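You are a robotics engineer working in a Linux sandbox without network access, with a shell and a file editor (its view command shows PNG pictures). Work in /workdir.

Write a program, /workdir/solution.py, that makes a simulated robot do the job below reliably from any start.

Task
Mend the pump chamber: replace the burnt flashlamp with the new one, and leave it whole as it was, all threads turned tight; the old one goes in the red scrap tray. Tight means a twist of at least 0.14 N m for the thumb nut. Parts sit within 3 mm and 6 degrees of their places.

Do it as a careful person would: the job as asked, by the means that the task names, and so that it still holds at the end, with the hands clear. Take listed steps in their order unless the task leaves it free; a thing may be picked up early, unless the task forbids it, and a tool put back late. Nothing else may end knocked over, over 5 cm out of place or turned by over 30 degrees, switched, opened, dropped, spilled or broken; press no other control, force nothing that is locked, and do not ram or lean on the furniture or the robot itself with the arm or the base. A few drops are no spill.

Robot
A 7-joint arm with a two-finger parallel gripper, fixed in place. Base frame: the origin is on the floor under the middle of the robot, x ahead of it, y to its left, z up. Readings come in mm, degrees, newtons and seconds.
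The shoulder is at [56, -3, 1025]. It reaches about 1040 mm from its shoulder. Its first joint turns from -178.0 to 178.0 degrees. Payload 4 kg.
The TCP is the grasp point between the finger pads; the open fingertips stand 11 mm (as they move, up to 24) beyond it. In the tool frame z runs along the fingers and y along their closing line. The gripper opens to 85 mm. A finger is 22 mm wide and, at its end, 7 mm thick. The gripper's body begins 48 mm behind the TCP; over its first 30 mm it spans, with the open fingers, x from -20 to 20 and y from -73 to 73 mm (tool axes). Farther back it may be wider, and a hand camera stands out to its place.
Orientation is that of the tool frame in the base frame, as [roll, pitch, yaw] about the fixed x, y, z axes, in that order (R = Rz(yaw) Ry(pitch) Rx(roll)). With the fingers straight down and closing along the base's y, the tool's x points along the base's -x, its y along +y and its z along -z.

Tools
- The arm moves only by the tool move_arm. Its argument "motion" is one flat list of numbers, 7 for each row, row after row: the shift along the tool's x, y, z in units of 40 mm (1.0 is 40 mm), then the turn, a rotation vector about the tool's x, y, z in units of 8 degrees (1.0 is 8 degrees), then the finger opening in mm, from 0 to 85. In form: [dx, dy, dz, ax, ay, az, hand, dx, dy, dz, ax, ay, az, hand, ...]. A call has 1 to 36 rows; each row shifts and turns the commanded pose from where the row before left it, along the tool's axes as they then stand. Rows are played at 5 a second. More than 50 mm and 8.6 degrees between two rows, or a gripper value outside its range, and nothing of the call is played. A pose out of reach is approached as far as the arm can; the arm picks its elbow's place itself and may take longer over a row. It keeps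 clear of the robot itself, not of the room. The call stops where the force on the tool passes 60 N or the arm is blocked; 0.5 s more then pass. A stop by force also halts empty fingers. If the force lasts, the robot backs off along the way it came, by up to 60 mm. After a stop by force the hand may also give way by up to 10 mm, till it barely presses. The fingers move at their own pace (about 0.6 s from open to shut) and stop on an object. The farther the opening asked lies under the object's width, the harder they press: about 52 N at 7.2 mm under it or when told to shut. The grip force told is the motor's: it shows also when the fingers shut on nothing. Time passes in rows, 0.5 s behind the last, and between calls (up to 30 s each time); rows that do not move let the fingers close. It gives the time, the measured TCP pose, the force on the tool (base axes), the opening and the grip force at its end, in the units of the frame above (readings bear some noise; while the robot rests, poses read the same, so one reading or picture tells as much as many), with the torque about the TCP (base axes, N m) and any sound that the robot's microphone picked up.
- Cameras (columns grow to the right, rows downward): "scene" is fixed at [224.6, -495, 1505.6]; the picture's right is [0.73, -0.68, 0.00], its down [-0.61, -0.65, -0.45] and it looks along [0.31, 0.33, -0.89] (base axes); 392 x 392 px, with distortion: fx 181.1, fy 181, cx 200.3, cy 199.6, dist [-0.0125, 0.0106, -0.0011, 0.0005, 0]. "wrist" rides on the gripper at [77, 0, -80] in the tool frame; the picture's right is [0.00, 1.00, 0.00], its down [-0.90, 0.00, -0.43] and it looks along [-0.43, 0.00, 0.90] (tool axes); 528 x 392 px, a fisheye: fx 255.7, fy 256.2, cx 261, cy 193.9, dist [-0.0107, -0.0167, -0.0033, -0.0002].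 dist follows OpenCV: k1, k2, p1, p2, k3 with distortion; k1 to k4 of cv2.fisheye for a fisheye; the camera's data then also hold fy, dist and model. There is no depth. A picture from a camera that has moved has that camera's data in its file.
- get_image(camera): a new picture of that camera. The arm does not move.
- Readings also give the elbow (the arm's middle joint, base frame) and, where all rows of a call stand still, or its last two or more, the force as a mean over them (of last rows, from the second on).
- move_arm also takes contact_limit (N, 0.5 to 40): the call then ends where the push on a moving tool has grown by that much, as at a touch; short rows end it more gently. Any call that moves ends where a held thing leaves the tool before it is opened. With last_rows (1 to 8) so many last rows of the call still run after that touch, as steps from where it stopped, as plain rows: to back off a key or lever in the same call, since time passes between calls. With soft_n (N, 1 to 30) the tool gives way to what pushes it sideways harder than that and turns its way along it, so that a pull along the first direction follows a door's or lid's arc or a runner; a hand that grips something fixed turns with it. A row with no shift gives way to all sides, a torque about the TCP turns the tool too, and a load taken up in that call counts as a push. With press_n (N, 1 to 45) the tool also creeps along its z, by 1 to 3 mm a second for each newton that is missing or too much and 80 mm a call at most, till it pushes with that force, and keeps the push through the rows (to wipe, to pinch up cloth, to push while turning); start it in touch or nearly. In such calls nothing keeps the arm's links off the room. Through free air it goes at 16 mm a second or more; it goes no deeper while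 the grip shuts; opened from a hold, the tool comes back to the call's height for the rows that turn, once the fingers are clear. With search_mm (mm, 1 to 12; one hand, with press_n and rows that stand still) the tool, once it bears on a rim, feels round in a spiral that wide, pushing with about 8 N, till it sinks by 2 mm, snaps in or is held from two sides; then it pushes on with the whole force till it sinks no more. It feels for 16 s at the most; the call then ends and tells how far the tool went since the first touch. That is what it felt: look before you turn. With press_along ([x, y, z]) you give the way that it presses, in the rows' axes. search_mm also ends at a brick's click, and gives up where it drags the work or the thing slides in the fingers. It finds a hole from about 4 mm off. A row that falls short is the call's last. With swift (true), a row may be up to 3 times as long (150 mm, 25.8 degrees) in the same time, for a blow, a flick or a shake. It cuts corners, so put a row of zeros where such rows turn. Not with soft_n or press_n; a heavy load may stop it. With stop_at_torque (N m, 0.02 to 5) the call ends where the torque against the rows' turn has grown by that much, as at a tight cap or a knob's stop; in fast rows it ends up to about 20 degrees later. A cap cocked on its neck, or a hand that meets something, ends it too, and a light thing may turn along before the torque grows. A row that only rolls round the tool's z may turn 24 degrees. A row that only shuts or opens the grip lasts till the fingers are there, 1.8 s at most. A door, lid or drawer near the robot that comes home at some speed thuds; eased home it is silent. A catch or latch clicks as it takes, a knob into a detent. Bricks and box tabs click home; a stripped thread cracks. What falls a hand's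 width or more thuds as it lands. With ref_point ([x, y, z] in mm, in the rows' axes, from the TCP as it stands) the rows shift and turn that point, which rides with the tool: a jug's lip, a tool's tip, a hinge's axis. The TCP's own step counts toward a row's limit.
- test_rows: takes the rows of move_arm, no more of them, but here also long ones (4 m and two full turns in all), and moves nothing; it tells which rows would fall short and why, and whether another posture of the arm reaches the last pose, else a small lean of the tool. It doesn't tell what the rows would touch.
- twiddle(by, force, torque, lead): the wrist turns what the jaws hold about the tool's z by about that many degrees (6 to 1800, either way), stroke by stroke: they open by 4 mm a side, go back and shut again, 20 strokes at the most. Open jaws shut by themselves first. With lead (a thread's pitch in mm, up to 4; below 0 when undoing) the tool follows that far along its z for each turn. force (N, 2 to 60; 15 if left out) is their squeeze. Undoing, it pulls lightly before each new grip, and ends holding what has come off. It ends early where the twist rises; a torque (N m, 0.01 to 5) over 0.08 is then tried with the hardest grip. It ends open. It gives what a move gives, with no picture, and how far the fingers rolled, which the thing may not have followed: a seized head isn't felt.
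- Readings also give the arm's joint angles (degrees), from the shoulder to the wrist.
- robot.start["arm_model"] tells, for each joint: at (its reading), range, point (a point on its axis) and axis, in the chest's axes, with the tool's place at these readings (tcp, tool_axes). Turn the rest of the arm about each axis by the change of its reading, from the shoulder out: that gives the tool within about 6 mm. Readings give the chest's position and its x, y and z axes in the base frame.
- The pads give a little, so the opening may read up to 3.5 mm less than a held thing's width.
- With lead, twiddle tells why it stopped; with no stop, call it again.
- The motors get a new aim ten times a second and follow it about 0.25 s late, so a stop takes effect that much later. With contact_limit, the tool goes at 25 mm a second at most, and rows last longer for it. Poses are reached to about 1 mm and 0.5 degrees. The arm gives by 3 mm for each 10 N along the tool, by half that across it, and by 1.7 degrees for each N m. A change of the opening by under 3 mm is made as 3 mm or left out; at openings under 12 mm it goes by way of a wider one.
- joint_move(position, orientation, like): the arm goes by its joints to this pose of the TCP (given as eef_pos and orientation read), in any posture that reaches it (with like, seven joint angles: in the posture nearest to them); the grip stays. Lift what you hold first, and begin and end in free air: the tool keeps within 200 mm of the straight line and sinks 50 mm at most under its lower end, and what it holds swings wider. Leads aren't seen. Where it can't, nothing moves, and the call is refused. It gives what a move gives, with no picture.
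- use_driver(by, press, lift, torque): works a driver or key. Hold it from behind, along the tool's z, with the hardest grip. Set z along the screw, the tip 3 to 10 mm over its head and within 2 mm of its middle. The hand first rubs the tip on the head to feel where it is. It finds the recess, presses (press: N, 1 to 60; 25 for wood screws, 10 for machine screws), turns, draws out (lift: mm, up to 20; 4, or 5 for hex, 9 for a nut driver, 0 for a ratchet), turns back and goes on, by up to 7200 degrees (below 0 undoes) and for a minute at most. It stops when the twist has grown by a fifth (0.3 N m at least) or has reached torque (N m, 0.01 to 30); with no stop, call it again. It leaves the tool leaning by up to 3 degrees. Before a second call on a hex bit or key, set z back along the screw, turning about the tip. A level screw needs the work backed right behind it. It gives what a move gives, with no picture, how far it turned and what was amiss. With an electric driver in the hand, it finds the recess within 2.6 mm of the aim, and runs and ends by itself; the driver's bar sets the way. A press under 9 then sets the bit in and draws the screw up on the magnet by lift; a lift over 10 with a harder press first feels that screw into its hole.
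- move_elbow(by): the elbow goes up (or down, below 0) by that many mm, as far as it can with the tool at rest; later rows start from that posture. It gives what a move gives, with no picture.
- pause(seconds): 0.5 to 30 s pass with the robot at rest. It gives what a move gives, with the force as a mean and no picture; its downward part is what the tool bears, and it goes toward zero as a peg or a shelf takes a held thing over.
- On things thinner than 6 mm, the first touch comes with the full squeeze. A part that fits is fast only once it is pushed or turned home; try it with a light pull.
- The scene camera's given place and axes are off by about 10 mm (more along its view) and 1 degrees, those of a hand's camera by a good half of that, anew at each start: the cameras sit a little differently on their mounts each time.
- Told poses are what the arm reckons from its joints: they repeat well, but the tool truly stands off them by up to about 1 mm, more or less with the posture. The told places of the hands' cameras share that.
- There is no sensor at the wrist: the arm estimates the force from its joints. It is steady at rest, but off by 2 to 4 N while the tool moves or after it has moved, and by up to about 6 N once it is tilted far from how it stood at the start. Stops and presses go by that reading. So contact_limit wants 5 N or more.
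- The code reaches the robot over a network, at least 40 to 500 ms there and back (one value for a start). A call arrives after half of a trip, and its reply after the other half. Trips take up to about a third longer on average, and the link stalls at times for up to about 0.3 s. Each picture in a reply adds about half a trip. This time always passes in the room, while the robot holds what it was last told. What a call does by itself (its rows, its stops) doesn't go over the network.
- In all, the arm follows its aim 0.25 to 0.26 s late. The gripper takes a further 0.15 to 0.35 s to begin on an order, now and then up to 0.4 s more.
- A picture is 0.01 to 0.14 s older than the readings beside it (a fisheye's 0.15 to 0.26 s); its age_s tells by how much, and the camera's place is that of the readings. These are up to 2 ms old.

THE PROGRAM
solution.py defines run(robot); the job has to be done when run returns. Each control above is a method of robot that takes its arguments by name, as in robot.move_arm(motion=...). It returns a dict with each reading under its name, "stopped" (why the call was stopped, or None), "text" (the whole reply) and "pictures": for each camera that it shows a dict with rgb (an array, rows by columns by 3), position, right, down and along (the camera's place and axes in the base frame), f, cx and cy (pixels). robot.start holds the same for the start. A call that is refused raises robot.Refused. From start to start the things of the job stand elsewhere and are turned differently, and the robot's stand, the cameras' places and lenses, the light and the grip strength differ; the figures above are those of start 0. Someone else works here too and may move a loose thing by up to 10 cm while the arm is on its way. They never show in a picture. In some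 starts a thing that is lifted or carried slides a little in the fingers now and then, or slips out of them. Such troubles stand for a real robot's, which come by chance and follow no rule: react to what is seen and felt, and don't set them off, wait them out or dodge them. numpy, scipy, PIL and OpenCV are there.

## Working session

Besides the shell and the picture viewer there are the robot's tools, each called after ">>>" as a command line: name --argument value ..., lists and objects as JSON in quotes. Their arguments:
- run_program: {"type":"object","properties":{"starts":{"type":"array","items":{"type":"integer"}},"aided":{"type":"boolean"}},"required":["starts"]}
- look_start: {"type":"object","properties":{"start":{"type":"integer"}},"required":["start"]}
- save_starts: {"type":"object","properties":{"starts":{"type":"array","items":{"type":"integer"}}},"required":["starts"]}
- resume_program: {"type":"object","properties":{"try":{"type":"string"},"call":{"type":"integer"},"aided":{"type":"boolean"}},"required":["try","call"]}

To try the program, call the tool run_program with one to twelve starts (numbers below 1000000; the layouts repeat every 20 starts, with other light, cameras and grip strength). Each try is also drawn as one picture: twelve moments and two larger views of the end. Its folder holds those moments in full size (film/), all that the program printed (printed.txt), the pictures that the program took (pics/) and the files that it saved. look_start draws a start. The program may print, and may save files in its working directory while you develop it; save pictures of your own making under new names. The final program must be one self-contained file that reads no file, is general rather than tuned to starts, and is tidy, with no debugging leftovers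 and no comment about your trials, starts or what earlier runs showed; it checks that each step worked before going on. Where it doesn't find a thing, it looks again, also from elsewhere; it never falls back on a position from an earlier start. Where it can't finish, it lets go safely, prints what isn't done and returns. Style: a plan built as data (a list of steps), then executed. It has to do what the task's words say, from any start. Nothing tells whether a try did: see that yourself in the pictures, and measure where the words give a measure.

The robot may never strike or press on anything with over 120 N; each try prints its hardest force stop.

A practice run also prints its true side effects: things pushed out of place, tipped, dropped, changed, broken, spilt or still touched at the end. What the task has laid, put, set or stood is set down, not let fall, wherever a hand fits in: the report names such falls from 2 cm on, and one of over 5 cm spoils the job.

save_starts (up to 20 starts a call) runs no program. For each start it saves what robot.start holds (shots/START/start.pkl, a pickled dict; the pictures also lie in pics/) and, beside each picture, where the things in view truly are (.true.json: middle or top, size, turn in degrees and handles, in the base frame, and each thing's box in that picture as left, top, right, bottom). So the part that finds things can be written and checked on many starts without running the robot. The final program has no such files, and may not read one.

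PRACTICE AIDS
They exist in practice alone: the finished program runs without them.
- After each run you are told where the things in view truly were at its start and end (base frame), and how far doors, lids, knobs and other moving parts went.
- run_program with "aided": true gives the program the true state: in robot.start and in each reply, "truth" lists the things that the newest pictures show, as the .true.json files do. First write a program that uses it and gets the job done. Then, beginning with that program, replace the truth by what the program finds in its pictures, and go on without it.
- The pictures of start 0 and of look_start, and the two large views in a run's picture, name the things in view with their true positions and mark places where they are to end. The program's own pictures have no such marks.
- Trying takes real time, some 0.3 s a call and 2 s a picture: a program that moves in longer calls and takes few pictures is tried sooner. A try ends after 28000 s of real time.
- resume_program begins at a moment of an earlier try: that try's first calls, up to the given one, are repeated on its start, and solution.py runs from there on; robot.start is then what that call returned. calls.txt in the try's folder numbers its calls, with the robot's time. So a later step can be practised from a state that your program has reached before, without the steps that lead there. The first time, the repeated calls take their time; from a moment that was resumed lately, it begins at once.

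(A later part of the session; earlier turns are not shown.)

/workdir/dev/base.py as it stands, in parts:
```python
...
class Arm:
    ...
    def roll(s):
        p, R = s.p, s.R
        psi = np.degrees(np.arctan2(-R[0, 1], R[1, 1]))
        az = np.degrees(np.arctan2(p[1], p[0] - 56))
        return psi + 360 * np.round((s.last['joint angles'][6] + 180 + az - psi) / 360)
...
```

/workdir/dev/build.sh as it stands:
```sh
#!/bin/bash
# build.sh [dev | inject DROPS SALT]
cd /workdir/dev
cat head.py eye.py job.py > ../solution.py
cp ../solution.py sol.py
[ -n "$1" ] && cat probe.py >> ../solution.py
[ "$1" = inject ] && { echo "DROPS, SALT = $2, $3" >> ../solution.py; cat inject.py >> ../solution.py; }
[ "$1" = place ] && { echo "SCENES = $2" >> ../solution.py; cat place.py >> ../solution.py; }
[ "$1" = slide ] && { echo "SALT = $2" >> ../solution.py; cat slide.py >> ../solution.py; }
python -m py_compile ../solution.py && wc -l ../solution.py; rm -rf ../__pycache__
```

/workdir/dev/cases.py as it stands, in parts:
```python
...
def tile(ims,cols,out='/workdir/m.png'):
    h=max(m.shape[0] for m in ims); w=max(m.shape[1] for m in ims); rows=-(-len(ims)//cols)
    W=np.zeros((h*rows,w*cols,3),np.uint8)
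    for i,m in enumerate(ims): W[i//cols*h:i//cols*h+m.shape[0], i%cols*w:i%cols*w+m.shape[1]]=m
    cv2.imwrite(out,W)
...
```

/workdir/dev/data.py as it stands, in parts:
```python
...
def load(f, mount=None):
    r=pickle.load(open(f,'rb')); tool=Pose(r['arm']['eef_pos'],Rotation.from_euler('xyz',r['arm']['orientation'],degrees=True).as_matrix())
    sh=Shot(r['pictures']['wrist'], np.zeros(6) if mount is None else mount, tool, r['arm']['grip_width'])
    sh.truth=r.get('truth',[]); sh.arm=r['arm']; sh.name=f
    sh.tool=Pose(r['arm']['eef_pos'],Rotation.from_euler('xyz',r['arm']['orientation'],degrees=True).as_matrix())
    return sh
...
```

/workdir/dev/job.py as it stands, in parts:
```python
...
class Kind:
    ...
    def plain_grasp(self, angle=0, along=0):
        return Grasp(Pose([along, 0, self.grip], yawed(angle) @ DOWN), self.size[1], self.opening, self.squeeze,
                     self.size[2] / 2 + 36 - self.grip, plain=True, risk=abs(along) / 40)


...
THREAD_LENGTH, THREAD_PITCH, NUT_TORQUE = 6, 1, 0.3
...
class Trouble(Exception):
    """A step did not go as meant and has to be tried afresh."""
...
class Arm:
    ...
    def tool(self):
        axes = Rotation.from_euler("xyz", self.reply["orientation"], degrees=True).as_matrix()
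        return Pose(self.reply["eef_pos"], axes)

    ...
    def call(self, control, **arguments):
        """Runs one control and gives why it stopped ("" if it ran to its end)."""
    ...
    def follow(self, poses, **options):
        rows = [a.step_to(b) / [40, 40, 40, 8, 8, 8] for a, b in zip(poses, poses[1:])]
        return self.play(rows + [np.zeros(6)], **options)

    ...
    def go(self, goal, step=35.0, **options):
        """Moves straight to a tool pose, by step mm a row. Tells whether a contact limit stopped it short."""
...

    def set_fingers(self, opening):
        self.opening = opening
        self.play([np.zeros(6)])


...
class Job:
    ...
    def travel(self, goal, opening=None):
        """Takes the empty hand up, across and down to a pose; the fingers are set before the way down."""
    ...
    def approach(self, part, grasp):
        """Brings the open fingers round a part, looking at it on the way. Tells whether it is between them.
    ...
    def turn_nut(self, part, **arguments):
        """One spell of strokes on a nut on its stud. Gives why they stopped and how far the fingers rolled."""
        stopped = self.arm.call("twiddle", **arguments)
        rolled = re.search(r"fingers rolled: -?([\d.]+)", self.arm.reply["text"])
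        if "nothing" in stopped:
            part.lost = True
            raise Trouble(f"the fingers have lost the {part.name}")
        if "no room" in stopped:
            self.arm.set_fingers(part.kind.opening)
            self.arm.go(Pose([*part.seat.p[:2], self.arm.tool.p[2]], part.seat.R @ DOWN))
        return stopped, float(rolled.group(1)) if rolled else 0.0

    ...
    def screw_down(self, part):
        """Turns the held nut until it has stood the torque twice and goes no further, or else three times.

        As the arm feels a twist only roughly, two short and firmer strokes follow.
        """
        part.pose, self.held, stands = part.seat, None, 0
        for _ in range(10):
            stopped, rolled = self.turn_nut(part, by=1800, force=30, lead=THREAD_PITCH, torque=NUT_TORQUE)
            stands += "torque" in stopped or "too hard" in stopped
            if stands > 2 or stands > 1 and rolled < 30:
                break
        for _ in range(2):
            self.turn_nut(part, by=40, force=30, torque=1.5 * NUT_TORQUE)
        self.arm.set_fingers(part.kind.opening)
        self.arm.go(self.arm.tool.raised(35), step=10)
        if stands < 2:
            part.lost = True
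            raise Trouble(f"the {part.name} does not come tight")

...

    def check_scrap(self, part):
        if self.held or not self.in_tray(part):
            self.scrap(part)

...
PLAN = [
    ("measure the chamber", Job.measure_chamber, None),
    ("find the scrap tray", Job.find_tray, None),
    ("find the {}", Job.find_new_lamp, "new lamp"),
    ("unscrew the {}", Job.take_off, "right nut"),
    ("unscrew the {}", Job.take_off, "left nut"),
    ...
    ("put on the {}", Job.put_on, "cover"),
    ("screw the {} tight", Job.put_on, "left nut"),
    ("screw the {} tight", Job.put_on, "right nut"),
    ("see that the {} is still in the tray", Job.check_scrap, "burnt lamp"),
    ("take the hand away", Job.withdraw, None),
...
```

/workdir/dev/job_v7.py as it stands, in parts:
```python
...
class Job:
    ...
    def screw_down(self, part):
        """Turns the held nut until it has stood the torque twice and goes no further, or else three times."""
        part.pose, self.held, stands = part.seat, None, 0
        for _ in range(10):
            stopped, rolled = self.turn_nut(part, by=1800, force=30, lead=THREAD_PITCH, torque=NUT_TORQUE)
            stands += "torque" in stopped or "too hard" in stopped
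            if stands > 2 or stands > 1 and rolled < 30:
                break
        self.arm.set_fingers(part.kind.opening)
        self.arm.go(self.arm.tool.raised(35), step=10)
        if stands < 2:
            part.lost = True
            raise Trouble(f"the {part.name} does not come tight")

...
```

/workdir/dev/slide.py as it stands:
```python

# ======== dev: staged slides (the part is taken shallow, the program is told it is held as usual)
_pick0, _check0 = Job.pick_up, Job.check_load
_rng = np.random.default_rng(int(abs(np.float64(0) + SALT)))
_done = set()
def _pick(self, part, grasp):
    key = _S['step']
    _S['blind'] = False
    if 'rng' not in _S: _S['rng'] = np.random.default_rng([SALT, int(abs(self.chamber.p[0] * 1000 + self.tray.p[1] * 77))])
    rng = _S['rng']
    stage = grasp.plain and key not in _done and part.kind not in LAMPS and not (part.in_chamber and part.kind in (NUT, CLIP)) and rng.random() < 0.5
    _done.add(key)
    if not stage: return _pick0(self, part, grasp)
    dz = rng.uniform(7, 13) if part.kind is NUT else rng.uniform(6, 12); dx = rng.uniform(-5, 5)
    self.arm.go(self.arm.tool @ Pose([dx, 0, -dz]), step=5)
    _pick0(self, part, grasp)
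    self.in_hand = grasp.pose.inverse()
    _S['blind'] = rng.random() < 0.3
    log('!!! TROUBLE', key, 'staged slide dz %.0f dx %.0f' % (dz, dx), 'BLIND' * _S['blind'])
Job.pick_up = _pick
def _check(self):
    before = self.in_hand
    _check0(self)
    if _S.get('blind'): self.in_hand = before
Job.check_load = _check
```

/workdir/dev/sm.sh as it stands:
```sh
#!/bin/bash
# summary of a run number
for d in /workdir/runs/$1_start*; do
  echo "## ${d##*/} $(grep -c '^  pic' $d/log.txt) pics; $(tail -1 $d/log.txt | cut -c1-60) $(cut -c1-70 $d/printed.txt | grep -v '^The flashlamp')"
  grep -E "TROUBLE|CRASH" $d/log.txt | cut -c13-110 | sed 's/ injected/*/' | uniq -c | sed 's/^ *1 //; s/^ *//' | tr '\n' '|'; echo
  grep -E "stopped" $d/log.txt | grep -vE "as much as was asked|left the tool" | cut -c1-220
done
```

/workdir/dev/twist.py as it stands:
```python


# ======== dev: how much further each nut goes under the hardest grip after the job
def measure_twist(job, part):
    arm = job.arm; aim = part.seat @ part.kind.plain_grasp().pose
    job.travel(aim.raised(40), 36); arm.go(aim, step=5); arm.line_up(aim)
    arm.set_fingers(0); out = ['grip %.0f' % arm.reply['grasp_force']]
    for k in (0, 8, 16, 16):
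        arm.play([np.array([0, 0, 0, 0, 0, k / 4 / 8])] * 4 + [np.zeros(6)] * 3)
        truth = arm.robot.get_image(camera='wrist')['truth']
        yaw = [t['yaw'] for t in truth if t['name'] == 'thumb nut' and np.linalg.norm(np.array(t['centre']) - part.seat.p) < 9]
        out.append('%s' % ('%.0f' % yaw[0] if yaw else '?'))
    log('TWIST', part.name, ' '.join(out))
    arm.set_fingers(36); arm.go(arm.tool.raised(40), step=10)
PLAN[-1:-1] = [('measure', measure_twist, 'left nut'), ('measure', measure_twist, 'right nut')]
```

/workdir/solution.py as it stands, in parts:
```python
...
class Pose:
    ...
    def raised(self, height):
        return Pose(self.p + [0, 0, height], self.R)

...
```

>>> run_program --starts '[444,463,470,472,474,475]' --aided true

```text
start 444: the program ran to its end; ended at 2271 s after 742 calls; force stops 0; side effects: none; picture: runs/037_start444/film.png
truly, at the start (base frame, mm): new flashlamp middle [473.0, -331.0, 926.0], turned -100.0 degrees; chamber cover middle [610.0, -10.0, 950.0], turned -90.0 degrees; thumb nut middle [610.0, 89.0, 984.0], turned -90.0 degrees; thumb nut middle [610.0, -109.0, 984.0], turned -90.0 degrees; red scrap tray top [632.0, -306.0, 904.0], turned -96.0 degrees; laser safety glasses middle [772.0, -30.0, 925.0], turned -80.0 degrees; lamp rest middle [473.0, -331.0, 914.0], turned -100.0 degrees
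truly, at the end (base frame, mm): chamber cover middle [610.0, -10.0, 950.0], turned -90.0 degrees; thumb nut middle [610.0, 89.0, 984.0], turned 68.0 degrees; thumb nut middle [610.0, -109.0, 984.0], turned 156.0 degrees; burnt flashlamp middle [633.0, -306.0, 910.0], turned -95.0 degrees; red scrap tray top [632.0, -306.0, 904.0], turned -96.0 degrees; laser safety glasses middle [772.0, -30.0, 925.0], turned -80.0 degrees; lamp rest middle [473.0, -331.0, 914.0], turned -100.0 degrees; long steel post middle [720.0, -190.0, 952.0], turned -90.0 degrees
truly, parts that move: laser power knob turns from 0 (shut) to 270 (open) degrees: 135 at the start, 135 to 135 on the way, 135 at the end; laser switch turns from 0 (shut) to 90 (open) degrees: 0 at the start, 0 to 0 on the way, 0 at the end; post holder thumbscrew turns from 0 (shut) to 360 (open) degrees: 0 at the start, 0 to 0 on the way, 0 at the end
The flashlamp is replaced, the chamber is whole and the burnt lamp lies in the scrap tray.

start 463: the program ran to its end; ended at 2093 s after 640 calls; force stops 0; side effects: none; picture: runs/037_start463/film.png
truly, at the start (base frame, mm): new flashlamp middle [341.0, -405.0, 926.0], turned -87.0 degrees; chamber cover middle [510.0, -110.0, 950.0], turned -90.0 degrees; thumb nut middle [510.0, -11.0, 984.0], turned -90.0 degrees; thumb nut middle [510.0, -209.0, 984.0], turned -90.0 degrees; red scrap tray top [501.0, -427.0, 904.0], turned -114.0 degrees; laser safety glasses middle [672.0, -130.0, 925.0], turned -80.0 degrees
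truly, at the end (base frame, mm): chamber cover middle [510.0, -111.0, 950.0], turned -90.0 degrees; thumb nut middle [510.0, -11.0, 984.0], turned 73.0 degrees; thumb nut middle [510.0, -209.0, 984.0], turned 65.0 degrees; burnt flashlamp middle [502.0, -428.0, 910.0], turned -114.0 degrees; red scrap tray top [501.0, -427.0, 904.0], turned -114.0 degrees; laser safety glasses middle [672.0, -130.0, 925.0], turned -80.0 degrees; lamp rest middle [341.0, -405.0, 914.0], turned -87.0 degrees; long steel post middle [620.0, -290.0, 952.0], turned -90.0 degrees
truly, parts that move: laser power knob turns from 0 (shut) to 270 (open) degrees: 135 at the start, 135 to 135 on the way, 135 at the end; laser switch turns from 0 (shut) to 90 (open) degrees: 0 at the start, 0 to 0 on the way, 0 at the end; filter wheel turns from 0 (shut) to 270 (open) degrees: 0 at the start, 0 to 0 on the way, 0 at the end; post holder thumbscrew turns from 0 (shut) to 360 (open) degrees: 0 at the start, 0 to 0 on the way, 0 at the end
The flashlamp is replaced, the chamber is whole and the burnt lamp lies in the scrap tray.

start 470: the program ran to its end; ended at 1842 s after 604 calls; force stops 0; side effects: none; picture: runs/037_start470/film.png
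truly, at the start (base frame, mm): new flashlamp middle [484.0, -289.0, 926.0], turned -65.0 degrees; chamber cover middle [560.0, -10.0, 950.0], turned -90.0 degrees; thumb nut middle [560.0, 89.0, 984.0], turned -90.0 degrees; thumb nut middle [560.0, -109.0, 984.0], turned -90.0 degrees; red scrap tray top [432.0, -18.0, 905.0], turned -91.0 degrees; scrap tray middle [432.0, -18.0, 912.0], turned -91.0 degrees; lamp rest middle [484.0, -289.0, 914.0], turned -65.0 degrees; long steel post middle [670.0, -190.0, 952.0], turned -90.0 degrees; laser safety glasses middle [722.0, -30.0, 925.0], turned -80.0 degrees
truly, at the end (base frame, mm): chamber cover middle [560.0, -10.0, 950.0], turned -90.0 degrees; thumb nut middle [560.0, 89.0, 984.0], turned 73.0 degrees; thumb nut middle [560.0, -109.0, 984.0], turned 67.0 degrees; burnt flashlamp middle [434.0, -18.0, 911.0], turned -91.0 degrees; red scrap tray top [432.0, -18.0, 905.0], turned -91.0 degrees; scrap tray middle [432.0, -18.0, 912.0], turned -91.0 degrees; lamp rest middle [482.0, -290.0, 914.0], turned -67.0 degrees; laser safety glasses middle [722.0, -30.0, 925.0], turned -80.0 degrees; long steel post middle [670.0, -190.0, 952.0], turned -90.0 degrees
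truly, parts that move: laser power knob turns from 0 (shut) to 270 (open) degrees: 135 at the start, 135 to 135 on the way, 135 at the end; laser switch turns from 0 (shut) to 90 (open) degrees: 0 at the start, 0 to 0 on the way, 0 at the end; post holder thumbscrew turns from 0 (shut) to 360 (open) degrees: 0 at the start, 0 to 0 on the way, 0 at the end; filter wheel turns from 0 (shut) to 270 (open) degrees: 0 at the start, 0 to 0 on the way, 0 at the end
The flashlamp is replaced, the chamber is whole and the burnt lamp lies in the scrap tray.

start 472: the program ran to its end; ended at 2552 s after 877 calls; force stops 0; side effects: none; picture: runs/037_start472/film.png
truly, at the start (base frame, mm): new flashlamp middle [533.0, -176.0, 926.0], turned -84.0 degrees; chamber cover middle [660.0, 90.0, 950.0], turned -90.0 degrees; thumb nut middle [660.0, 189.0, 984.0], turned -90.0 degrees; red scrap tray top [671.0, -185.0, 904.0], turned -91.0 degrees; lamp rest middle [533.0, -176.0, 914.0], turned -84.0 degrees; scrap tray middle [671.0, -185.0, 911.0], turned -91.0 degrees
truly, at the end (base frame, mm): chamber cover middle [660.0, 90.0, 950.0], turned -90.0 degrees; thumb nut middle [660.0, 189.0, 984.0], turned 67.0 degrees; thumb nut middle [660.0, -9.0, 984.0], turned 66.0 degrees; burnt flashlamp middle [671.0, -186.0, 910.0], turned -91.0 degrees; red scrap tray top [671.0, -185.0, 904.0], turned -91.0 degrees; lamp rest middle [533.0, -176.0, 914.0], turned -84.0 degrees; laser safety glasses middle [822.0, 70.0, 925.0], turned -80.0 degrees; long steel post middle [770.0, -90.0, 952.0], turned -90.0 degrees; scrap tray middle [671.0, -185.0, 911.0], turned -91.0 degrees
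truly, parts that move: laser power knob turns from 0 (shut) to 270 (open) degrees: 135 at the start, 135 to 135 on the way, 135 at the end; laser switch turns from 0 (shut) to 90 (open) degrees: 0 at the start, 0 to 0 on the way, 0 at the end; filter wheel turns from 0 (shut) to 270 (open) degrees: 0 at the start, 0 to 0 on the way, 0 at the end; post holder thumbscrew turns from 0 (shut) to 360 (open) degrees: 0 at the start, 0 to 0 on the way, 0 at the end
The flashlamp is replaced, the chamber is whole and the burnt lamp lies in the scrap tray.

start 474: the program ran to its end; ended at 2251 s after 736 calls; force stops 0; side effects: none; picture: runs/037_start474/film.png
truly, at the start (base frame, mm): new flashlamp middle [388.0, -261.0, 926.0], turned -93.0 degrees; chamber cover middle [510.0, 40.0, 950.0], turned -90.0 degrees; thumb nut middle [510.0, 139.0, 984.0], turned -90.0 degrees; thumb nut middle [510.0, -59.0, 984.0], turned -90.0 degrees; red scrap tray top [516.0, -276.0, 904.0], turned -71.0 degrees; lamp rest middle [388.0, -261.0, 914.0], turned -93.0 degrees; scrap tray middle [516.0, -276.0, 911.0], turned -71.0 degrees; long steel post middle [620.0, -140.0, 952.0], turned -90.0 degrees; short steel post middle [690.0, -180.0, 940.0], turned -90.0 degrees; grey glass filter middle [700.0, -271.0, 931.0], turned -90.0 degrees; red glass filter middle [700.0, -306.0, 931.0], turned -90.0 degrees; blue glass filter middle [700.0, -341.0, 931.0], turned -90.0 degrees; filter rack middle [700.0, -300.0, 913.0], turned -90.0 degrees; laser safety glasses middle [672.0, 20.0, 925.0], turned -80.0 degrees; beam viewing card middle [620.0, -530.0, 901.0], turned -82.0 degrees
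truly, at the end (base frame, mm): chamber cover middle [510.0, 40.0, 950.0], turned -90.0 degrees; thumb nut middle [510.0, 139.0, 984.0], turned 67.0 degrees; thumb nut middle [510.0, -59.0, 984.0], turned 61.0 degrees; burnt flashlamp middle [516.0, -273.0, 910.0], turned -71.0 degrees; red scrap tray top [516.0, -276.0, 904.0], turned -71.0 degrees; lamp rest middle [388.0, -261.0, 914.0], turned -92.0 degrees; laser safety glasses middle [672.0, 20.0, 925.0], turned -80.0 degrees; long steel post middle [620.0, -140.0, 952.0], turned -90.0 degrees; scrap tray middle [516.0, -276.0, 911.0], turned -71.0 degrees
truly, parts that move: laser power knob turns from 0 (shut) to 270 (open) degrees: 135 at the start, 135 to 135 on the way, 135 at the end; laser switch turns from 0 (shut) to 90 (open) degrees: 0 at the start, 0 to 0 on the way, 0 at the end; post holder thumbscrew turns from 0 (shut) to 360 (open) degrees: 0 at the start, 0 to 0 on the way, 0 at the end; filter wheel turns from 0 (shut) to 270 (open) degrees: 0 at the start, 0 to 0 on the way, 0 at the end
The flashlamp is replaced, the chamber is whole and the burnt lamp lies in the scrap tray.

start 475: the program ran to its end; ended at 2149 s after 645 calls; force stops 0; side effects: none; picture: runs/037_start475/film.png
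truly, at the start (base frame, mm): new flashlamp middle [320.0, -201.0, 926.0], turned -86.0 degrees; chamber cover middle [460.0, 90.0, 950.0], turned -90.0 degrees; thumb nut middle [460.0, 189.0, 984.0], turned -90.0 degrees; thumb nut middle [460.0, -9.0, 984.0], turned -90.0 degrees; red scrap tray top [483.0, -202.0, 904.0], turned 81.0 degrees; long steel post middle [570.0, -90.0, 952.0], turned -90.0 degrees; scrap tray middle [483.0, -202.0, 911.0], turned 81.0 degrees; lamp rest middle [320.0, -201.0, 914.0], turned -86.0 degrees; short steel post middle [640.0, -130.0, 940.0], turned -90.0 degrees; grey glass filter middle [650.0, -221.0, 931.0], turned -90.0 degrees; laser safety glasses middle [622.0, 70.0, 925.0], turned -80.0 degrees; red glass filter middle [650.0, -256.0, 931.0], turned -90.0 degrees; filter rack middle [650.0, -250.0, 913.0], turned -90.0 degrees; blue glass filter middle [650.0, -291.0, 931.0], turned -90.0 degrees
truly, at the end (base frame, mm): chamber cover middle [460.0, 91.0, 950.0], turned -90.0 degrees; thumb nut middle [460.0, 189.0, 984.0], turned 67.0 degrees; thumb nut middle [460.0, -9.0, 984.0], turned 72.0 degrees; burnt flashlamp middle [484.0, -203.0, 910.0], turned -99.0 degrees; red scrap tray top [483.0, -202.0, 904.0], turned 81.0 degrees; laser safety glasses middle [622.0, 70.0, 925.0], turned -80.0 degrees; lamp rest middle [320.0, -200.0, 914.0], turned -86.0 degrees; long steel post middle [570.0, -90.0, 952.0], turned -90.0 degrees; scrap tray middle [483.0, -202.0, 911.0], turned 81.0 degrees
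truly, parts that move: laser power knob turns from 0 (shut) to 270 (open) degrees: 135 at the start, 135 to 135 on the way, 135 at the end; laser switch turns from 0 (shut) to 90 (open) degrees: 0 at the start, 0 to 0 on the way, 0 at the end; post holder thumbscrew turns from 0 (shut) to 360 (open) degrees: 0 at the start, 0 to 0 on the way, 0 at the end
The flashlamp is replaced, the chamber is whole and the burnt lamp lies in the scrap tray.
```

```bash
cd /workdir; cp dev/job.py dev/job_v8.py; cp dev/eye.py dev/eye_v8.py; dev/sm.sh 037; python dev/ver.py 037 2>&1 | sed 's/^\(...\).*nut \(.*\) nut/\1 \2 /'; grep -H TWIST runs/037*/log.txt | cut -c15- | sed 's/.log.txt:TWIST//'; for d in runs/037*; do echo $d; grep -h "screw_down.turn_nut" $d/log.txt | sed 's/.*screw_down.turn_nut//; s/\[[^]]*\] \[/[/; s/F \[[^]]*\]//; s/the twist at the wrist//; s/fingers rolled//; s/rose to the torque asked for/ROSE/; s/it turns too hard, or the strokes slip,/SLIP/' | awk '{ $1=$2=$3=$4=$5=$6=$7=""; print}' | tr -d "[]':," | tr -s ' ' | tr '\n' '|'; echo; done; grep -h heard runs/037*/log.txt | grep -o "heard: [a-z ,]*" | sort | uniq -c; grep -c clear_round runs/03[67]*/log.txt
```

```text
## 037_start444 213 pics; END 
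take_off-leftclip*|take_off-rightclip*|
## 037_start463 185 pics; END 
take_off-leftclip*|take_off-rightclip*|
## 037_start470 186 pics; END 
take_off-leftclip*|take_off-rightclip*|
## 037_start472 291 pics; END 
take_off-leftclip*|take_off-rightclip*|take_off-rightclip the right clip is nowhere to be seen|
## 037_start474 219 pics; END 
take_off-leftclip*|take_off-rightclip*|put_on-hood it slipped out of the fingers|
## 037_start475 194 pics; END 
take_off-leftclip*|take_off-rightclip*|
444 0.0 d-18  0.0 d-32
463 0.0 d-9  0.0 d-20
470 0.0 d-14  0.0 d-23
472 0.0 d-13  0.0 d-26
474 0.0 d-19  0.0 d-24
475 0.0 d-16  0.0 d-24
444 left nut grip 66 78 71 68 68
444 right nut grip 65 157 157 157 156
463 left nut grip 34 81 74 74 73
463 right nut grip 34 66 66 65 65
470 left nut grip 44 82 76 76 73
470 right nut grip 44 68 68 67 67
472 left nut grip 48 78 71 67 67
472 right nut grip 49 67 66 66 66
474 left nut grip 44 68 68 67 67
474 right nut grip 44 62 62 61 61
475 left nut grip 51 73 71 67 67
475 right nut grip 51 73 73 72 72
runs/037_start444
 790.0 strokes 5| 730.0 strokes 5| ROSE 631.0 strokes 6| ROSE 2.0 strokes 2| ROSE 1.0 strokes 2| 40.0 strokes 1| 820.0 strokes 6| 900.0 strokes 6| ROSE 450.0 strokes 5| ROSE 2.0 strokes 2| ROSE 1.0 strokes 2| 40.0 strokes 2|
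runs/037_start463
 790.0 strokes 5| 730.0 strokes 5| ROSE 644.0 strokes 6| ROSE 2.0 strokes 2| 40.0 strokes 1| 40.0 strokes 1| 860.0 strokes 6| 900.0 strokes 6| ROSE 600.0 strokes 8| ROSE 1.0 strokes 2| 40.0 strokes 1| 40.0 strokes 1|
runs/037_start470
 780.0 strokes 5| 760.0 strokes 5| ROSE 630.0 strokes 6| ROSE 2.0 strokes 2| 40.0 strokes 1| 40.0 strokes 2| 840.0 strokes 6| 900.0 strokes 6| ROSE 425.0 strokes 5| ROSE 1.0 strokes 2| 40.0 strokes 1| 40.0 strokes 1|
runs/037_start472
 780.0 strokes 5| 900.0 strokes 6| ROSE 450.0 strokes 5| ROSE 2.0 strokes 2| 40.0 strokes 2| 40.0 strokes 1| 800.0 strokes 5| 720.0 strokes 5| ROSE 630.0 strokes 6| ROSE 2.0 strokes 2| 40.0 strokes 2| 40.0 strokes 2|
runs/037_start474
 770.0 strokes 5| 910.0 strokes 6| ROSE 464.0 strokes 5| ROSE 173.0 strokes 4| ROSE 522.0 strokes 8| 40.0 strokes 1| 40.0 strokes 1| 850.0 strokes 6| 720.0 strokes 5| ROSE 579.0 strokes 6| ROSE 57.0 strokes 4| ROSE 58.0 strokes 2| 40.0 strokes 1| 40.0 strokes 1|
runs/037_start475
 760.0 strokes 5| 910.0 strokes 6| ROSE 501.0 strokes 5| ROSE 60.0 strokes 3| ROSE 200.0 strokes 4| 40.0 strokes 1| 40.0 strokes 2| 800.0 strokes 5| 720.0 strokes 5| ROSE 654.0 strokes 6| ROSE 1.0 strokes 2| 40.0 strokes 2| 40.0 strokes 1|
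     12 heard: pop
     12 heard: snap
runs/036_start444/log.txt:0
runs/036_start446/log.txt:1
runs/036_start448/log.txt:0
runs/036_start463/log.txt:1
runs/036_start470/log.txt:0
runs/036_start471/log.txt:0
runs/036_start472/log.txt:0
runs/036_start473/log.txt:1
runs/037_start444/log.txt:0
runs/037_start463/log.txt:0
runs/037_start470/log.txt:0
runs/037_start472/log.txt:0
runs/037_start474/log.txt:0
runs/037_start475/log.txt:0
```

```bash
cd /workdir/dev && python - <<'E'
s=open('job.py').read()
s=s.replace('''        """Turns the held nut until it has stood the torque twice and goes no further, or else three times.

        As the arm feels a twist only roughly, two short and firmer strokes follow.
        """
''','''        """Turns the held nut until it has stood the torque twice and goes no further, or else three times."""
''')
s=s.replace('''        for _ in range(2):
            self.turn_nut(part, by=40, force=30, torque=1.5 * NUT_TORQUE)
''','')
s=s.replace('''    def set_fingers(self, opening):
''','''    def roll(self, angle, torque):
        """Rolls slowly about the tool's z, no further than against that torque."""
        self.call("move_arm", motion=[0, 0, 0, 0, 0, 2 / 8, self.opening] * (angle // 2), stop_at_torque=torque)

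    def set_fingers(self, opening):
''')
s=s.replace('''    def check_scrap(self, part):
''','''    def firm_up(self, part):
        """Turns a nut on until it slips in the hardest grip, as it may have been eased by the other."""
        grasp, part.pose = part.kind.plain_grasp(), part.seat
        self.travel((part.seat @ grasp.pose).raised(grasp.depth + 20), grasp.opening)
        if not self.approach(part, grasp):
            raise Trouble(f"the fingers do not get round the {part.name}")
        self.arm.set_fingers(0)
        self.arm.roll(30, 2 * NUT_TORQUE)
        gripped = self.arm.width > grasp.width - 4
        self.arm.set_fingers(grasp.opening)
        self.arm.go(self.arm.tool.raised(35), step=10)
        if not gripped:
            raise Trouble(f"the fingers did not close on the {part.name}")

    def check_scrap(self, part):
''')
s=s.replace('''    ("screw the {} tight", Job.put_on, "left nut"),
    ("screw the {} tight", Job.put_on, "right nut"),
''','''    ("screw on the {}", Job.put_on, "left nut"),
    ("screw on the {}", Job.put_on, "right nut"),
    ("turn the {} tight", Job.firm_up, "left nut"),
    ("turn the {} tight", Job.firm_up, "right nut"),
''')
open('job.py','w').write(s)
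E
./build.sh dev && cat twist.py >> ../solution.py && cat >> ../solution.py <<'E'
_k = [i for i, s in enumerate(PLAN) if s[0].startswith('screw on')][1]
PLAN[_k:_k] = [('measure', measure_twist, 'left nut')]
E
python -m py_compile ../solution.py; rm -rf ../__pycache__
```

```text
1828 ../solution.py
```

>>> run_program --starts '[444,463,476,477]' --aided true

```text
start 444: the program ran to its end; ended at 1415 s after 454 calls; force stops 0; side effects: none; picture: runs/038_start444/film.png
truly, at the start (base frame, mm): new flashlamp middle [473.0, -331.0, 926.0], turned -100.0 degrees; chamber cover middle [610.0, -10.0, 950.0], turned -90.0 degrees; thumb nut middle [610.0, 89.0, 984.0], turned -90.0 degrees; thumb nut middle [610.0, -109.0, 984.0], turned -90.0 degrees; red scrap tray top [632.0, -306.0, 904.0], turned -96.0 degrees; laser safety glasses middle [772.0, -30.0, 925.0], turned -80.0 degrees; lamp rest middle [473.0, -331.0, 914.0], turned -100.0 degrees
truly, at the end (base frame, mm): chamber cover middle [611.0, -11.0, 950.0], turned -90.0 degrees; thumb nut middle [610.0, 89.0, 984.0], turned 60.0 degrees; thumb nut middle [610.0, -109.0, 984.0], turned 62.0 degrees; burnt flashlamp middle [632.0, -306.0, 910.0], turned -95.0 degrees; red scrap tray top [632.0, -306.0, 904.0], turned -96.0 degrees; laser safety glasses middle [772.0, -30.0, 925.0], turned -80.0 degrees; lamp rest middle [473.0, -331.0, 914.0], turned -100.0 degrees; long steel post middle [720.0, -190.0, 952.0], turned -90.0 degrees
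truly, parts that move: laser power knob turns from 0 (shut) to 270 (open) degrees: 135 at the start, 135 to 135 on the way, 135 at the end; laser switch turns from 0 (shut) to 90 (open) degrees: 0 at the start, 0 to 0 on the way, 0 at the end; post holder thumbscrew turns from 0 (shut) to 360 (open) degrees: 0 at the start, 0 to 0 on the way, 0 at the end
The flashlamp is replaced, the chamber is whole and the burnt lamp lies in the scrap tray.

start 463: the program ran to its end; ended at 1711 s after 455 calls; force stops 0; side effects: none; picture: runs/038_start463/film.png
truly, at the start (base frame, mm): new flashlamp middle [341.0, -405.0, 926.0], turned -87.0 degrees; chamber cover middle [510.0, -110.0, 950.0], turned -90.0 degrees; thumb nut middle [510.0, -11.0, 984.0], turned -90.0 degrees; thumb nut middle [510.0, -209.0, 984.0], turned -90.0 degrees; red scrap tray top [501.0, -427.0, 904.0], turned -114.0 degrees; laser safety glasses middle [672.0, -130.0, 925.0], turned -80.0 degrees
truly, at the end (base frame, mm): chamber cover middle [510.0, -110.0, 950.0], turned -90.0 degrees; thumb nut middle [510.0, -11.0, 984.0], turned 67.0 degrees; thumb nut middle [510.0, -209.0, 984.0], turned 68.0 degrees; burnt flashlamp middle [502.0, -427.0, 910.0], turned -114.0 degrees; red scrap tray top [501.0, -427.0, 904.0], turned -114.0 degrees; laser safety glasses middle [672.0, -130.0, 925.0], turned -80.0 degrees; lamp rest middle [341.0, -405.0, 914.0], turned -87.0 degrees; long steel post middle [620.0, -290.0, 952.0], turned -90.0 degrees
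truly, parts that move: laser power knob turns from 0 (shut) to 270 (open) degrees: 135 at the start, 135 to 135 on the way, 135 at the end; laser switch turns from 0 (shut) to 90 (open) degrees: 0 at the start, 0 to 0 on the way, 0 at the end; filter wheel turns from 0 (shut) to 270 (open) degrees: 0 at the start, 0 to 0 on the way, 0 at the end; post holder thumbscrew turns from 0 (shut) to 360 (open) degrees: 0 at the start, 0 to 0 on the way, 0 at the end
The flashlamp is replaced, the chamber is whole and the burnt lamp lies in the scrap tray.

start 476: the program ran to its end; ended at 2162 s after 687 calls; force stops 0; side effects: none; picture: runs/038_start476/film.png
truly, at the start (base frame, mm): new flashlamp middle [399.0, -240.0, 926.0], turned -87.0 degrees; chamber cover middle [510.0, 40.0, 950.0], turned -90.0 degrees; thumb nut middle [510.0, 139.0, 984.0], turned -90.0 degrees; thumb nut middle [510.0, -59.0, 984.0], turned -90.0 degrees; red scrap tray top [536.0, -236.0, 904.0], turned -101.0 degrees; lamp rest middle [399.0, -240.0, 914.0], turned -87.0 degrees; scrap tray middle [536.0, -236.0, 911.0], turned -101.0 degrees; long steel post middle [620.0, -140.0, 952.0], turned -90.0 degrees; laser safety glasses middle [672.0, 20.0, 925.0], turned -80.0 degrees; short steel post middle [690.0, -180.0, 940.0], turned -90.0 degrees
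truly, at the end (base frame, mm): chamber cover middle [510.0, 40.0, 950.0], turned -90.0 degrees; thumb nut middle [510.0, 139.0, 984.0], turned 62.0 degrees; thumb nut middle [510.0, -59.0, 984.0], turned -32.0 degrees; burnt flashlamp middle [535.0, -235.0, 910.0], turned -101.0 degrees; red scrap tray top [536.0, -236.0, 904.0], turned -101.0 degrees; lamp rest middle [399.0, -240.0, 914.0], turned -87.0 degrees; long steel post middle [620.0, -140.0, 952.0], turned -90.0 degrees; scrap tray middle [536.0, -236.0, 911.0], turned -101.0 degrees; laser safety glasses middle [716.0, -2.0, 925.0], turned -110.0 degrees
truly, parts that move: laser power knob turns from 0 (shut) to 270 (open) degrees: 135 at the start, 135 to 135 on the way, 135 at the end; laser switch turns from 0 (shut) to 90 (open) degrees: 0 at the start, 0 to 0 on the way, 0 at the end; post holder thumbscrew turns from 0 (shut) to 360 (open) degrees: 0 at the start, 0 to 0 on the way, 0 at the end; filter wheel turns from 0 (shut) to 270 (open) degrees: 0 at the start, 0 to 0 on the way, 0 at the end
The flashlamp is replaced, the chamber is whole and the burnt lamp lies in the scrap tray.

start 477: the program ran to its end; ended at 1648 s after 452 calls; force stops 0; side effects: none; picture: runs/038_start477/film.png
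truly, at the start (base frame, mm): new flashlamp middle [520.0, -269.0, 926.0], turned -90.0 degrees; chamber cover middle [660.0, -10.0, 950.0], turned -90.0 degrees; thumb nut middle [660.0, 89.0, 984.0], turned -90.0 degrees; thumb nut middle [660.0, -109.0, 984.0], turned -90.0 degrees; red scrap tray top [642.0, -286.0, 904.0], turned -109.0 degrees
truly, at the end (base frame, mm): chamber cover middle [659.0, -10.0, 950.0], turned -90.0 degrees; thumb nut middle [660.0, 89.0, 984.0], turned 69.0 degrees; thumb nut middle [660.0, -109.0, 984.0], turned 66.0 degrees; burnt flashlamp middle [643.0, -286.0, 910.0], turned -109.0 degrees; red scrap tray top [642.0, -286.0, 904.0], turned -109.0 degrees; lamp rest middle [520.0, -269.0, 914.0], turned -90.0 degrees; laser safety glasses middle [822.0, -30.0, 925.0], turned -80.0 degrees; scrap tray middle [642.0, -286.0, 911.0], turned -109.0 degrees; long steel post middle [770.0, -190.0, 952.0], turned -90.0 degrees
truly, parts that move: laser power knob turns from 0 (shut) to 270 (open) degrees: 135 at the start, 135 to 135 on the way, 135 at the end; laser switch turns from 0 (shut) to 90 (open) degrees: 0 at the start, 0 to 0 on the way, 0 at the end; filter wheel turns from 0 (shut) to 270 (open) degrees: 0 at the start, 0 to 0 on the way, 0 at the end; post holder thumbscrew turns from 0 (shut) to 360 (open) degrees: 0 at the start, 0 to 0 on the way, 0 at the end
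The flashlamp is replaced, the chamber is whole and the burnt lamp lies in the scrap tray.
```

```bash
cd /workdir; dev/sm.sh 038; for d in runs/038*; do echo "## $d"; awk '/=== STEP put_on-rightnut/{g=1} /=== STEP measure_twist/{f=1} f' $d/log.txt | grep -E "TWIST|firm_up.roll|=== STEP firm|firm_up.approach.*fit|truth \('thumb nut', \([0-9.]*, [-0-9.]*, 984" | sed 's/^ *//; s/truth (.thumb nut., //' | cut -c1-175; done; grep -n "safety glasses" runs/038_start476/log.txt
```

```text
## 038_start444 130 pics; END 

## 038_start463 130 pics; END 

## 038_start476 206 pics; END 
take_off-rightnut it slipped out of the fingers|take_off-leftclip it slipped out of the fingers|put_on-leftclip it slipped out of the fingers|
## 038_start477 130 pics; END 

## runs/038_start444
TWIST left nut grip 66 73 72 72 71
(610.0, 89.0, 984.0), 71.0, 0)
(610.0, -109.0, 984.0), 67.0, 0)
=== STEP firm_up-leftnut
fit firm_up.approach.confirm.fit share 0.82 step [0.3 -0.3 -0.0 0.0 0.0 0.0] at [610.4 89.4 986.6] yaw 90.0 
firm_up.roll 1334.4 [610.1 89.1 1003.7] [-179.9 0.2 -119.6] F [0 -0 0] w 21.8 65.7  
=== STEP firm_up-rightnut
(610.0, 89.0, 984.0), 61.0, 0)
fit firm_up.approach.confirm.fit share 0.86 step [0.0 -0.1 0.0 0.0 0.0 0.0] at [610.6 -109.0 986.7] yaw 90.0 
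firm_up.roll 1349.5 [610.1 -108.5 1003.3] [179.9 0.0 -119.4] F [-4 -0 1] w 21.8 66.2  
(610.0, -109.0, 984.0), 63.0, 0)
TWIST left nut grip 66 61 61 61 60
TWIST right nut grip 66 63 63 62 62
(610.0, 89.0, 984.0), 60.0, 0)
(610.0, -109.0, 984.0), 62.0, 0)
## runs/038_start463
TWIST left nut grip 34 69 69 69 69
(510.0, -209.0, 984.0), 69.0, 0)
=== STEP firm_up-leftnut
fit firm_up.approach.confirm.fit share 0.85 step [0.2 0.3 0.0 0.0 0.0 0.0] at [510.0 -11.7 984.9] yaw 89.9 
firm_up.roll 1619.2 [510.1 -11.7 1001.3] [179.7 0.5 -119.9] F [-4 -0 1] w 21.6 33.9  
=== STEP firm_up-rightnut
(510.0, -11.0, 984.0), 68.0, 0)
fit firm_up.approach.confirm.fit share 0.88 step [0.0 -0.0 0.1 0.0 0.0 0.0] at [510.1 -209.9 984.9] yaw 89.9 
firm_up.roll 1635.4 [509.7 -210.0 1000.7] [-180.0 -0.2 -119.9] F [-2 1 1] w 21.6 33.7  
TWIST left nut grip 33 68 68 68 67
TWIST right nut grip 34 69 69 68 68
(510.0, -11.0, 984.0), 67.0, 0)
(510.0, -209.0, 984.0), 68.0, 0)
## runs/038_start476
TWIST left nut grip 58 76 74 73 72
(510.0, 139.0, 984.0), 72.0, 0)
(510.0, -59.0, 984.0), -28.0, 0)
=== STEP firm_up-leftnut
fit firm_up.approach.confirm.fit share 0.88 step [0.2 0.2 0.1 0.0 0.0 0.0] at [509.0 139.6 984.4] yaw 90.1 
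firm_up.roll 2070.5 [509.0 139.8 1001.7] [179.9 -0.1 -119.3] F [-2 -2 3] w 22.0 57.8  
=== STEP firm_up-rightnut
(510.0, 139.0, 984.0), 63.0, 0)
fit firm_up.approach.confirm.fit share 0.96 step [0.3 0.1 0.1 0.0 0.0 0.0] at [509.5 -58.0 984.5] yaw 90.1 
firm_up.roll 2087.9 [509.1 -58.5 1001.0] [179.9 0.1 -119.0] F [-4 1 2] w 22.0 58.2  
(510.0, -59.0, 984.0), -31.0, 0)
TWIST left nut grip 57 63 63 62 62
TWIST right nut grip 57 -31 -31 -32 -32
(510.0, 139.0, 984.0), 62.0, 0)
(510.0, -59.0, 984.0), -32.0, 0)
## runs/038_start477
TWIST left nut grip 36 72 72 71 71
(660.0, 89.0, 984.0), 71.0, 0)
(660.0, -109.0, 984.0), 68.0, 0)
=== STEP firm_up-leftnut
fit firm_up.approach.confirm.fit share 0.84 step [0.4 0.3 0.1 0.0 0.0 0.0] at [659.9 90.5 986.1] yaw 90.0 
firm_up.roll 1555.2 [659.9 89.9 1002.5] [-180.0 0.1 -120.1] F [1 0 -0] w 21.6 35.8  
=== STEP firm_up-rightnut
(660.0, 89.0, 984.0), 70.0, 0)
fit firm_up.approach.confirm.fit share 0.93 step [-0.1 0.3 0.2 0.0 0.0 0.0] at [660.2 -108.0 986.2] yaw 90.0 
firm_up.roll 1572.4 [660.3 -107.8 1002.6] [180.0 -0.1 -119.7] F [-0 2 -0] w 21.6 35.8  
(660.0, -109.0, 984.0), 67.0, 0)
TWIST left nut grip 36 70 70 70 69
TWIST right nut grip 36 67 67 67 66
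(660.0, 89.0, 984.0), 69.0, 0)
(660.0, -109.0, 984.0), 66.0, 0)
10:        truth ('laser safety glasses', (672.0, 20.0, 925.0), -80.0, 0)
359:        truth ('laser safety glasses', (716.0, -2.0, 925.0), -110.0, 0)
```

```bash
cd /workdir && cp dev/job.py dev/job_v8.py; grep -n "=== STEP\|TROUBLE" runs/038_start476/log.txt | head -16; sed -n 11,360p runs/038_start476/log.txt | grep -E "^    [a-z]" | awk '{gsub(/[\[\]]/,""); if ($3>600) print $1,$2,$3,$4,$5}' | sort -k5 -n | head -5; sed -n 352,362p runs/038_start476/log.txt | cut -c1-170; python - <<'E'
import pickle,glob
for f in sorted(glob.glob('/workdir/runs/038_start476/*.pkl'))[:90]:
    r=pickle.load(open(f,'rb')); t=[x['centre'] for x in r.get('truth',[]) if 'glasses' in x['name']]
    if t: print(f.split('/')[-1][:3],t[0][:2],end='; ')
E
```

```text
1:=== STEP measure_chamber
63:=== STEP find_tray
71:=== STEP find_new_lamp-newlamp
84:=== STEP take_off-rightnut
105:!!! TROUBLE take_off-rightnut it slipped out of the fingers
235:=== STEP take_off-leftnut
267:=== STEP take_off-cover
301:=== STEP take_off-hood
333:=== STEP take_off-leftclip
352:!!! TROUBLE take_off-leftclip it slipped out of the fingers
594:=== STEP take_off-rightclip
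625:=== STEP scrap-burntlamp
662:=== STEP put_on-newlamp
701:=== STEP put_on-rightclip
748:=== STEP put_on-leftclip
771:!!! TROUBLE put_on-leftclip it slipped out of the fingers
!!! TROUBLE take_off-leftclip it slipped out of the fingers
    views_round.look_from.travel.cross_to 754.2 [508.9 105.4 1037.6] [-179.9 0.0 -90.0] F [-2 1 0] w 20.5 0.1  
    views_round.look_from.travel.cross_to 756.0 [490.4 75.8 1063.8] [-179.7 0.0 -121.6] F [-2 2 -1] w 20.5 0.1  
    views_round.look_from.travel.set_fingers 757.9 [490.5 75.8 1063.7] [-179.7 0.0 -122.0] F [-2 1 0] w 85.3 0.1  
  pic 068_take_off-leftclip_search-find_loose-views_round-look_from
        truth ('contact clip', (593.0, 97.0, 909.0), -152.0, 90)
        truth ('burnt flashlamp', (509.0, 40.0, 950.0), -90.0, 0)
        truth ('laser safety glasses', (716.0, -2.0, 925.0), -110.0, 0)
    views_round.look_from.travel.cross_to 761.7 [539.5 86.8 1063.2] [-179.9 0.3 -31.5] F [-3 1 0] w 85.3 0.0  
  pic 069_take_off-leftclip_search-find_loose-views_round-look_from
    views_round.look_from.travel.cross_to 765.5 [527.5 135.5 1064.4] [179.9 0.5 57.9] F [-2 -1 0] w 85.3 0.1  
001 [672.0, 20.0]; 002 [672.0, 20.0]; 003 [672.0, 20.0]; 004 [672.0, 20.0]; 005 [672.0, 20.0]; 006 [672.0, 20.0]; 007 [672.0, 20.0]; 008 [672.0, 20.0]; 009 [672.0, 20.0]; 010 [672.0, 20.0]; 011 [672.0, 20.0]; 012 [672.0, 20.0]; 013 [672.0, 20.0]; 014 [672.0, 20.0]; 015 [672.0, 20.0]; 016 [672.0, 20.0]; 017 [672.0, 20.0]; 018 [672.0, 20.0]; 019 [672.0, 20.0]; 020 [672.0, 20.0]; 021 [672.0, 20.0]; 022 [672.0, 20.0]; 023 [672.0, 20.0]; 024 [672.0, 20.0]; 025 [672.0, 20.0]; 026 [672.0, 20.0]; 027 [672.0, 20.0]; 028 [672.0, 20.0]; 029 [672.0, 20.0]; 030 [672.0, 20.0]; 031 [672.0, 20.0]; 032 [672.0, 20.0]; 033 [672.0, 20.0]; 034 [672.0, 20.0]; 035 [672.0, 20.0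]; 036 [672.0, 20.0]; 037 [672.0, 20.0]; 038 [672.0, 20.0]; 039 [672.0, 20.0]; 040 [672.0, 20.0]; 041 [672.0, 20.0]; 042 [672.0, 20.0]; 043 [672.0, 20.0]; 044 [672.0, 20.0]; 045 [672.0, 20.0]; 046 [672.0, 20.0]; 047 [672.0, 20.0]; 048 [672.0, 20.0]; 049 [672.0, 20.0]; 050 [672.0, 20.0]; 051 [672.0, 20.0]; 052 [672.0, 20.0]; 053 [672.0, 20.0]; 054 [672.0, 20.0]; 055 [672.0, 20.0]; 056 [672.0, 20.0]; 057 [672.0, 20.0]; 058 [672.0, 20.0]; 059 [672.0, 20.0]; 060 [672.0, 20.0]; 061 [672.0, 20.0]; 062 [672.0, 20.0]; 063 [672.0, 20.0]; 064 [672.0, 20.0]; 065 [672.0, 20.0]; 066 [672.0, 20.0]; 067 [672.0, 20.0]; 068 [716.0, -2.0]; 069 [716.0, -2.0]; 070 [716.0, -2.0]; 071 [716.0, -2.0]; 072 [716.0, -2.0]; 073 [716.0, -2.0]; 074 [716.0, -2.0]; 075 [716.0, -2.0]; 076 [716.0, -2.0]; 077 [716.0, -2.0]; 078 [716.0, -2.0]; 079 [716.0, -2.0]; 080 [716.0, -2.0]; 081 [716.0, -2.0]; 082 [716.0, -2.0]; 083 [716.0, -2.0]; 084 [716.0, -2.0]; 085 [716.0, -2.0]; 086 [716.0, -2.0]; 087 [716.0, -2.0]; 
```

```bash
cd /workdir && sed -n 343,352p runs/038_start476/log.txt | cut -c1-260; grep -n "" runs/038_start476/calls.txt | awk -F'[ :]+' '$0 ~ /7[45][0-9]\./' | cut -c1-200 | head; cd dev; cat > t.py <<'E'
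from cases import *
ims=[]
for n in (66,67,68,69,70,71):
    sh=load(glob.glob('/workdir/runs/038_start476/%03d_*'%n)[0]); im=np.clip(sh.rgb[:,:,::-1],0,255).astype(np.uint8).copy(); cv2.putText(im,str(n),(4,20),0,0.7,(0,0,255),2); ims.append(im)
tile(ims,3)
E
python t.py
```

```text
  pic 065_take_off-leftclip_reach_for-approach-there-confirm
  fit approach.there.confirm.fit share 1.00 step [0.4 -0.1 -0.0 0.0 0.0 -0.3] at [509.2 105.6 953.8] yaw 89.9 
    fetch.reach_for.approach.go 748.8 [509.0 105.9 974.8] [-180.0 -0.1 -90.0] F [-2 -0 3] w 44.3 0.1  
  pic 066_take_off-leftclip_fetch-reach_for-approach-confirm
  fit reach_for.approach.confirm.fit share 0.95 step [-0.1 -0.0 0.1 0.0 0.0 0.2] at [509.3 105.5 953.8] yaw 90.1 
    fetch.reach_for.pick_up.set_fingers 750.6 [508.9 106.0 975.3] [-180.0 -0.1 -90.0] F [-3 -1 3] w 32.0 57.7  
  pic 067_take_off-leftclip_take_off-fetch-reach_for-pick_up
  fit fetch.reach_for.pick_up.fit share 0.96 step [-0.2 -0.2 -0.1 -0.0 0.0 0.0] at [509.1 105.3 953.7] yaw 90.0 
    fetch.reach_for.pick_up.go 753.0 [509.0 105.9 1005.6] [-179.9 -0.1 -90.0] F [-2 0 0] w 20.5 0.2 stopped in row 6: the held thing left the tool; the commanded pose is now the measured one ['heard: pop']
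!!! TROUBLE take_off-leftclip it slipped out of the fingers
169:169 741.5 s move_arm
170:170 742.9 s move_arm
171:171 743.2 s get_image
172:172 743.6 s get_image
173:173 746.1 s move_arm
174:174 746.4 s get_image
175:175 748.8 s move_arm
176:176 749.0 s get_image
177:177 750.6 s move_arm
178:178 750.8 s get_image
```

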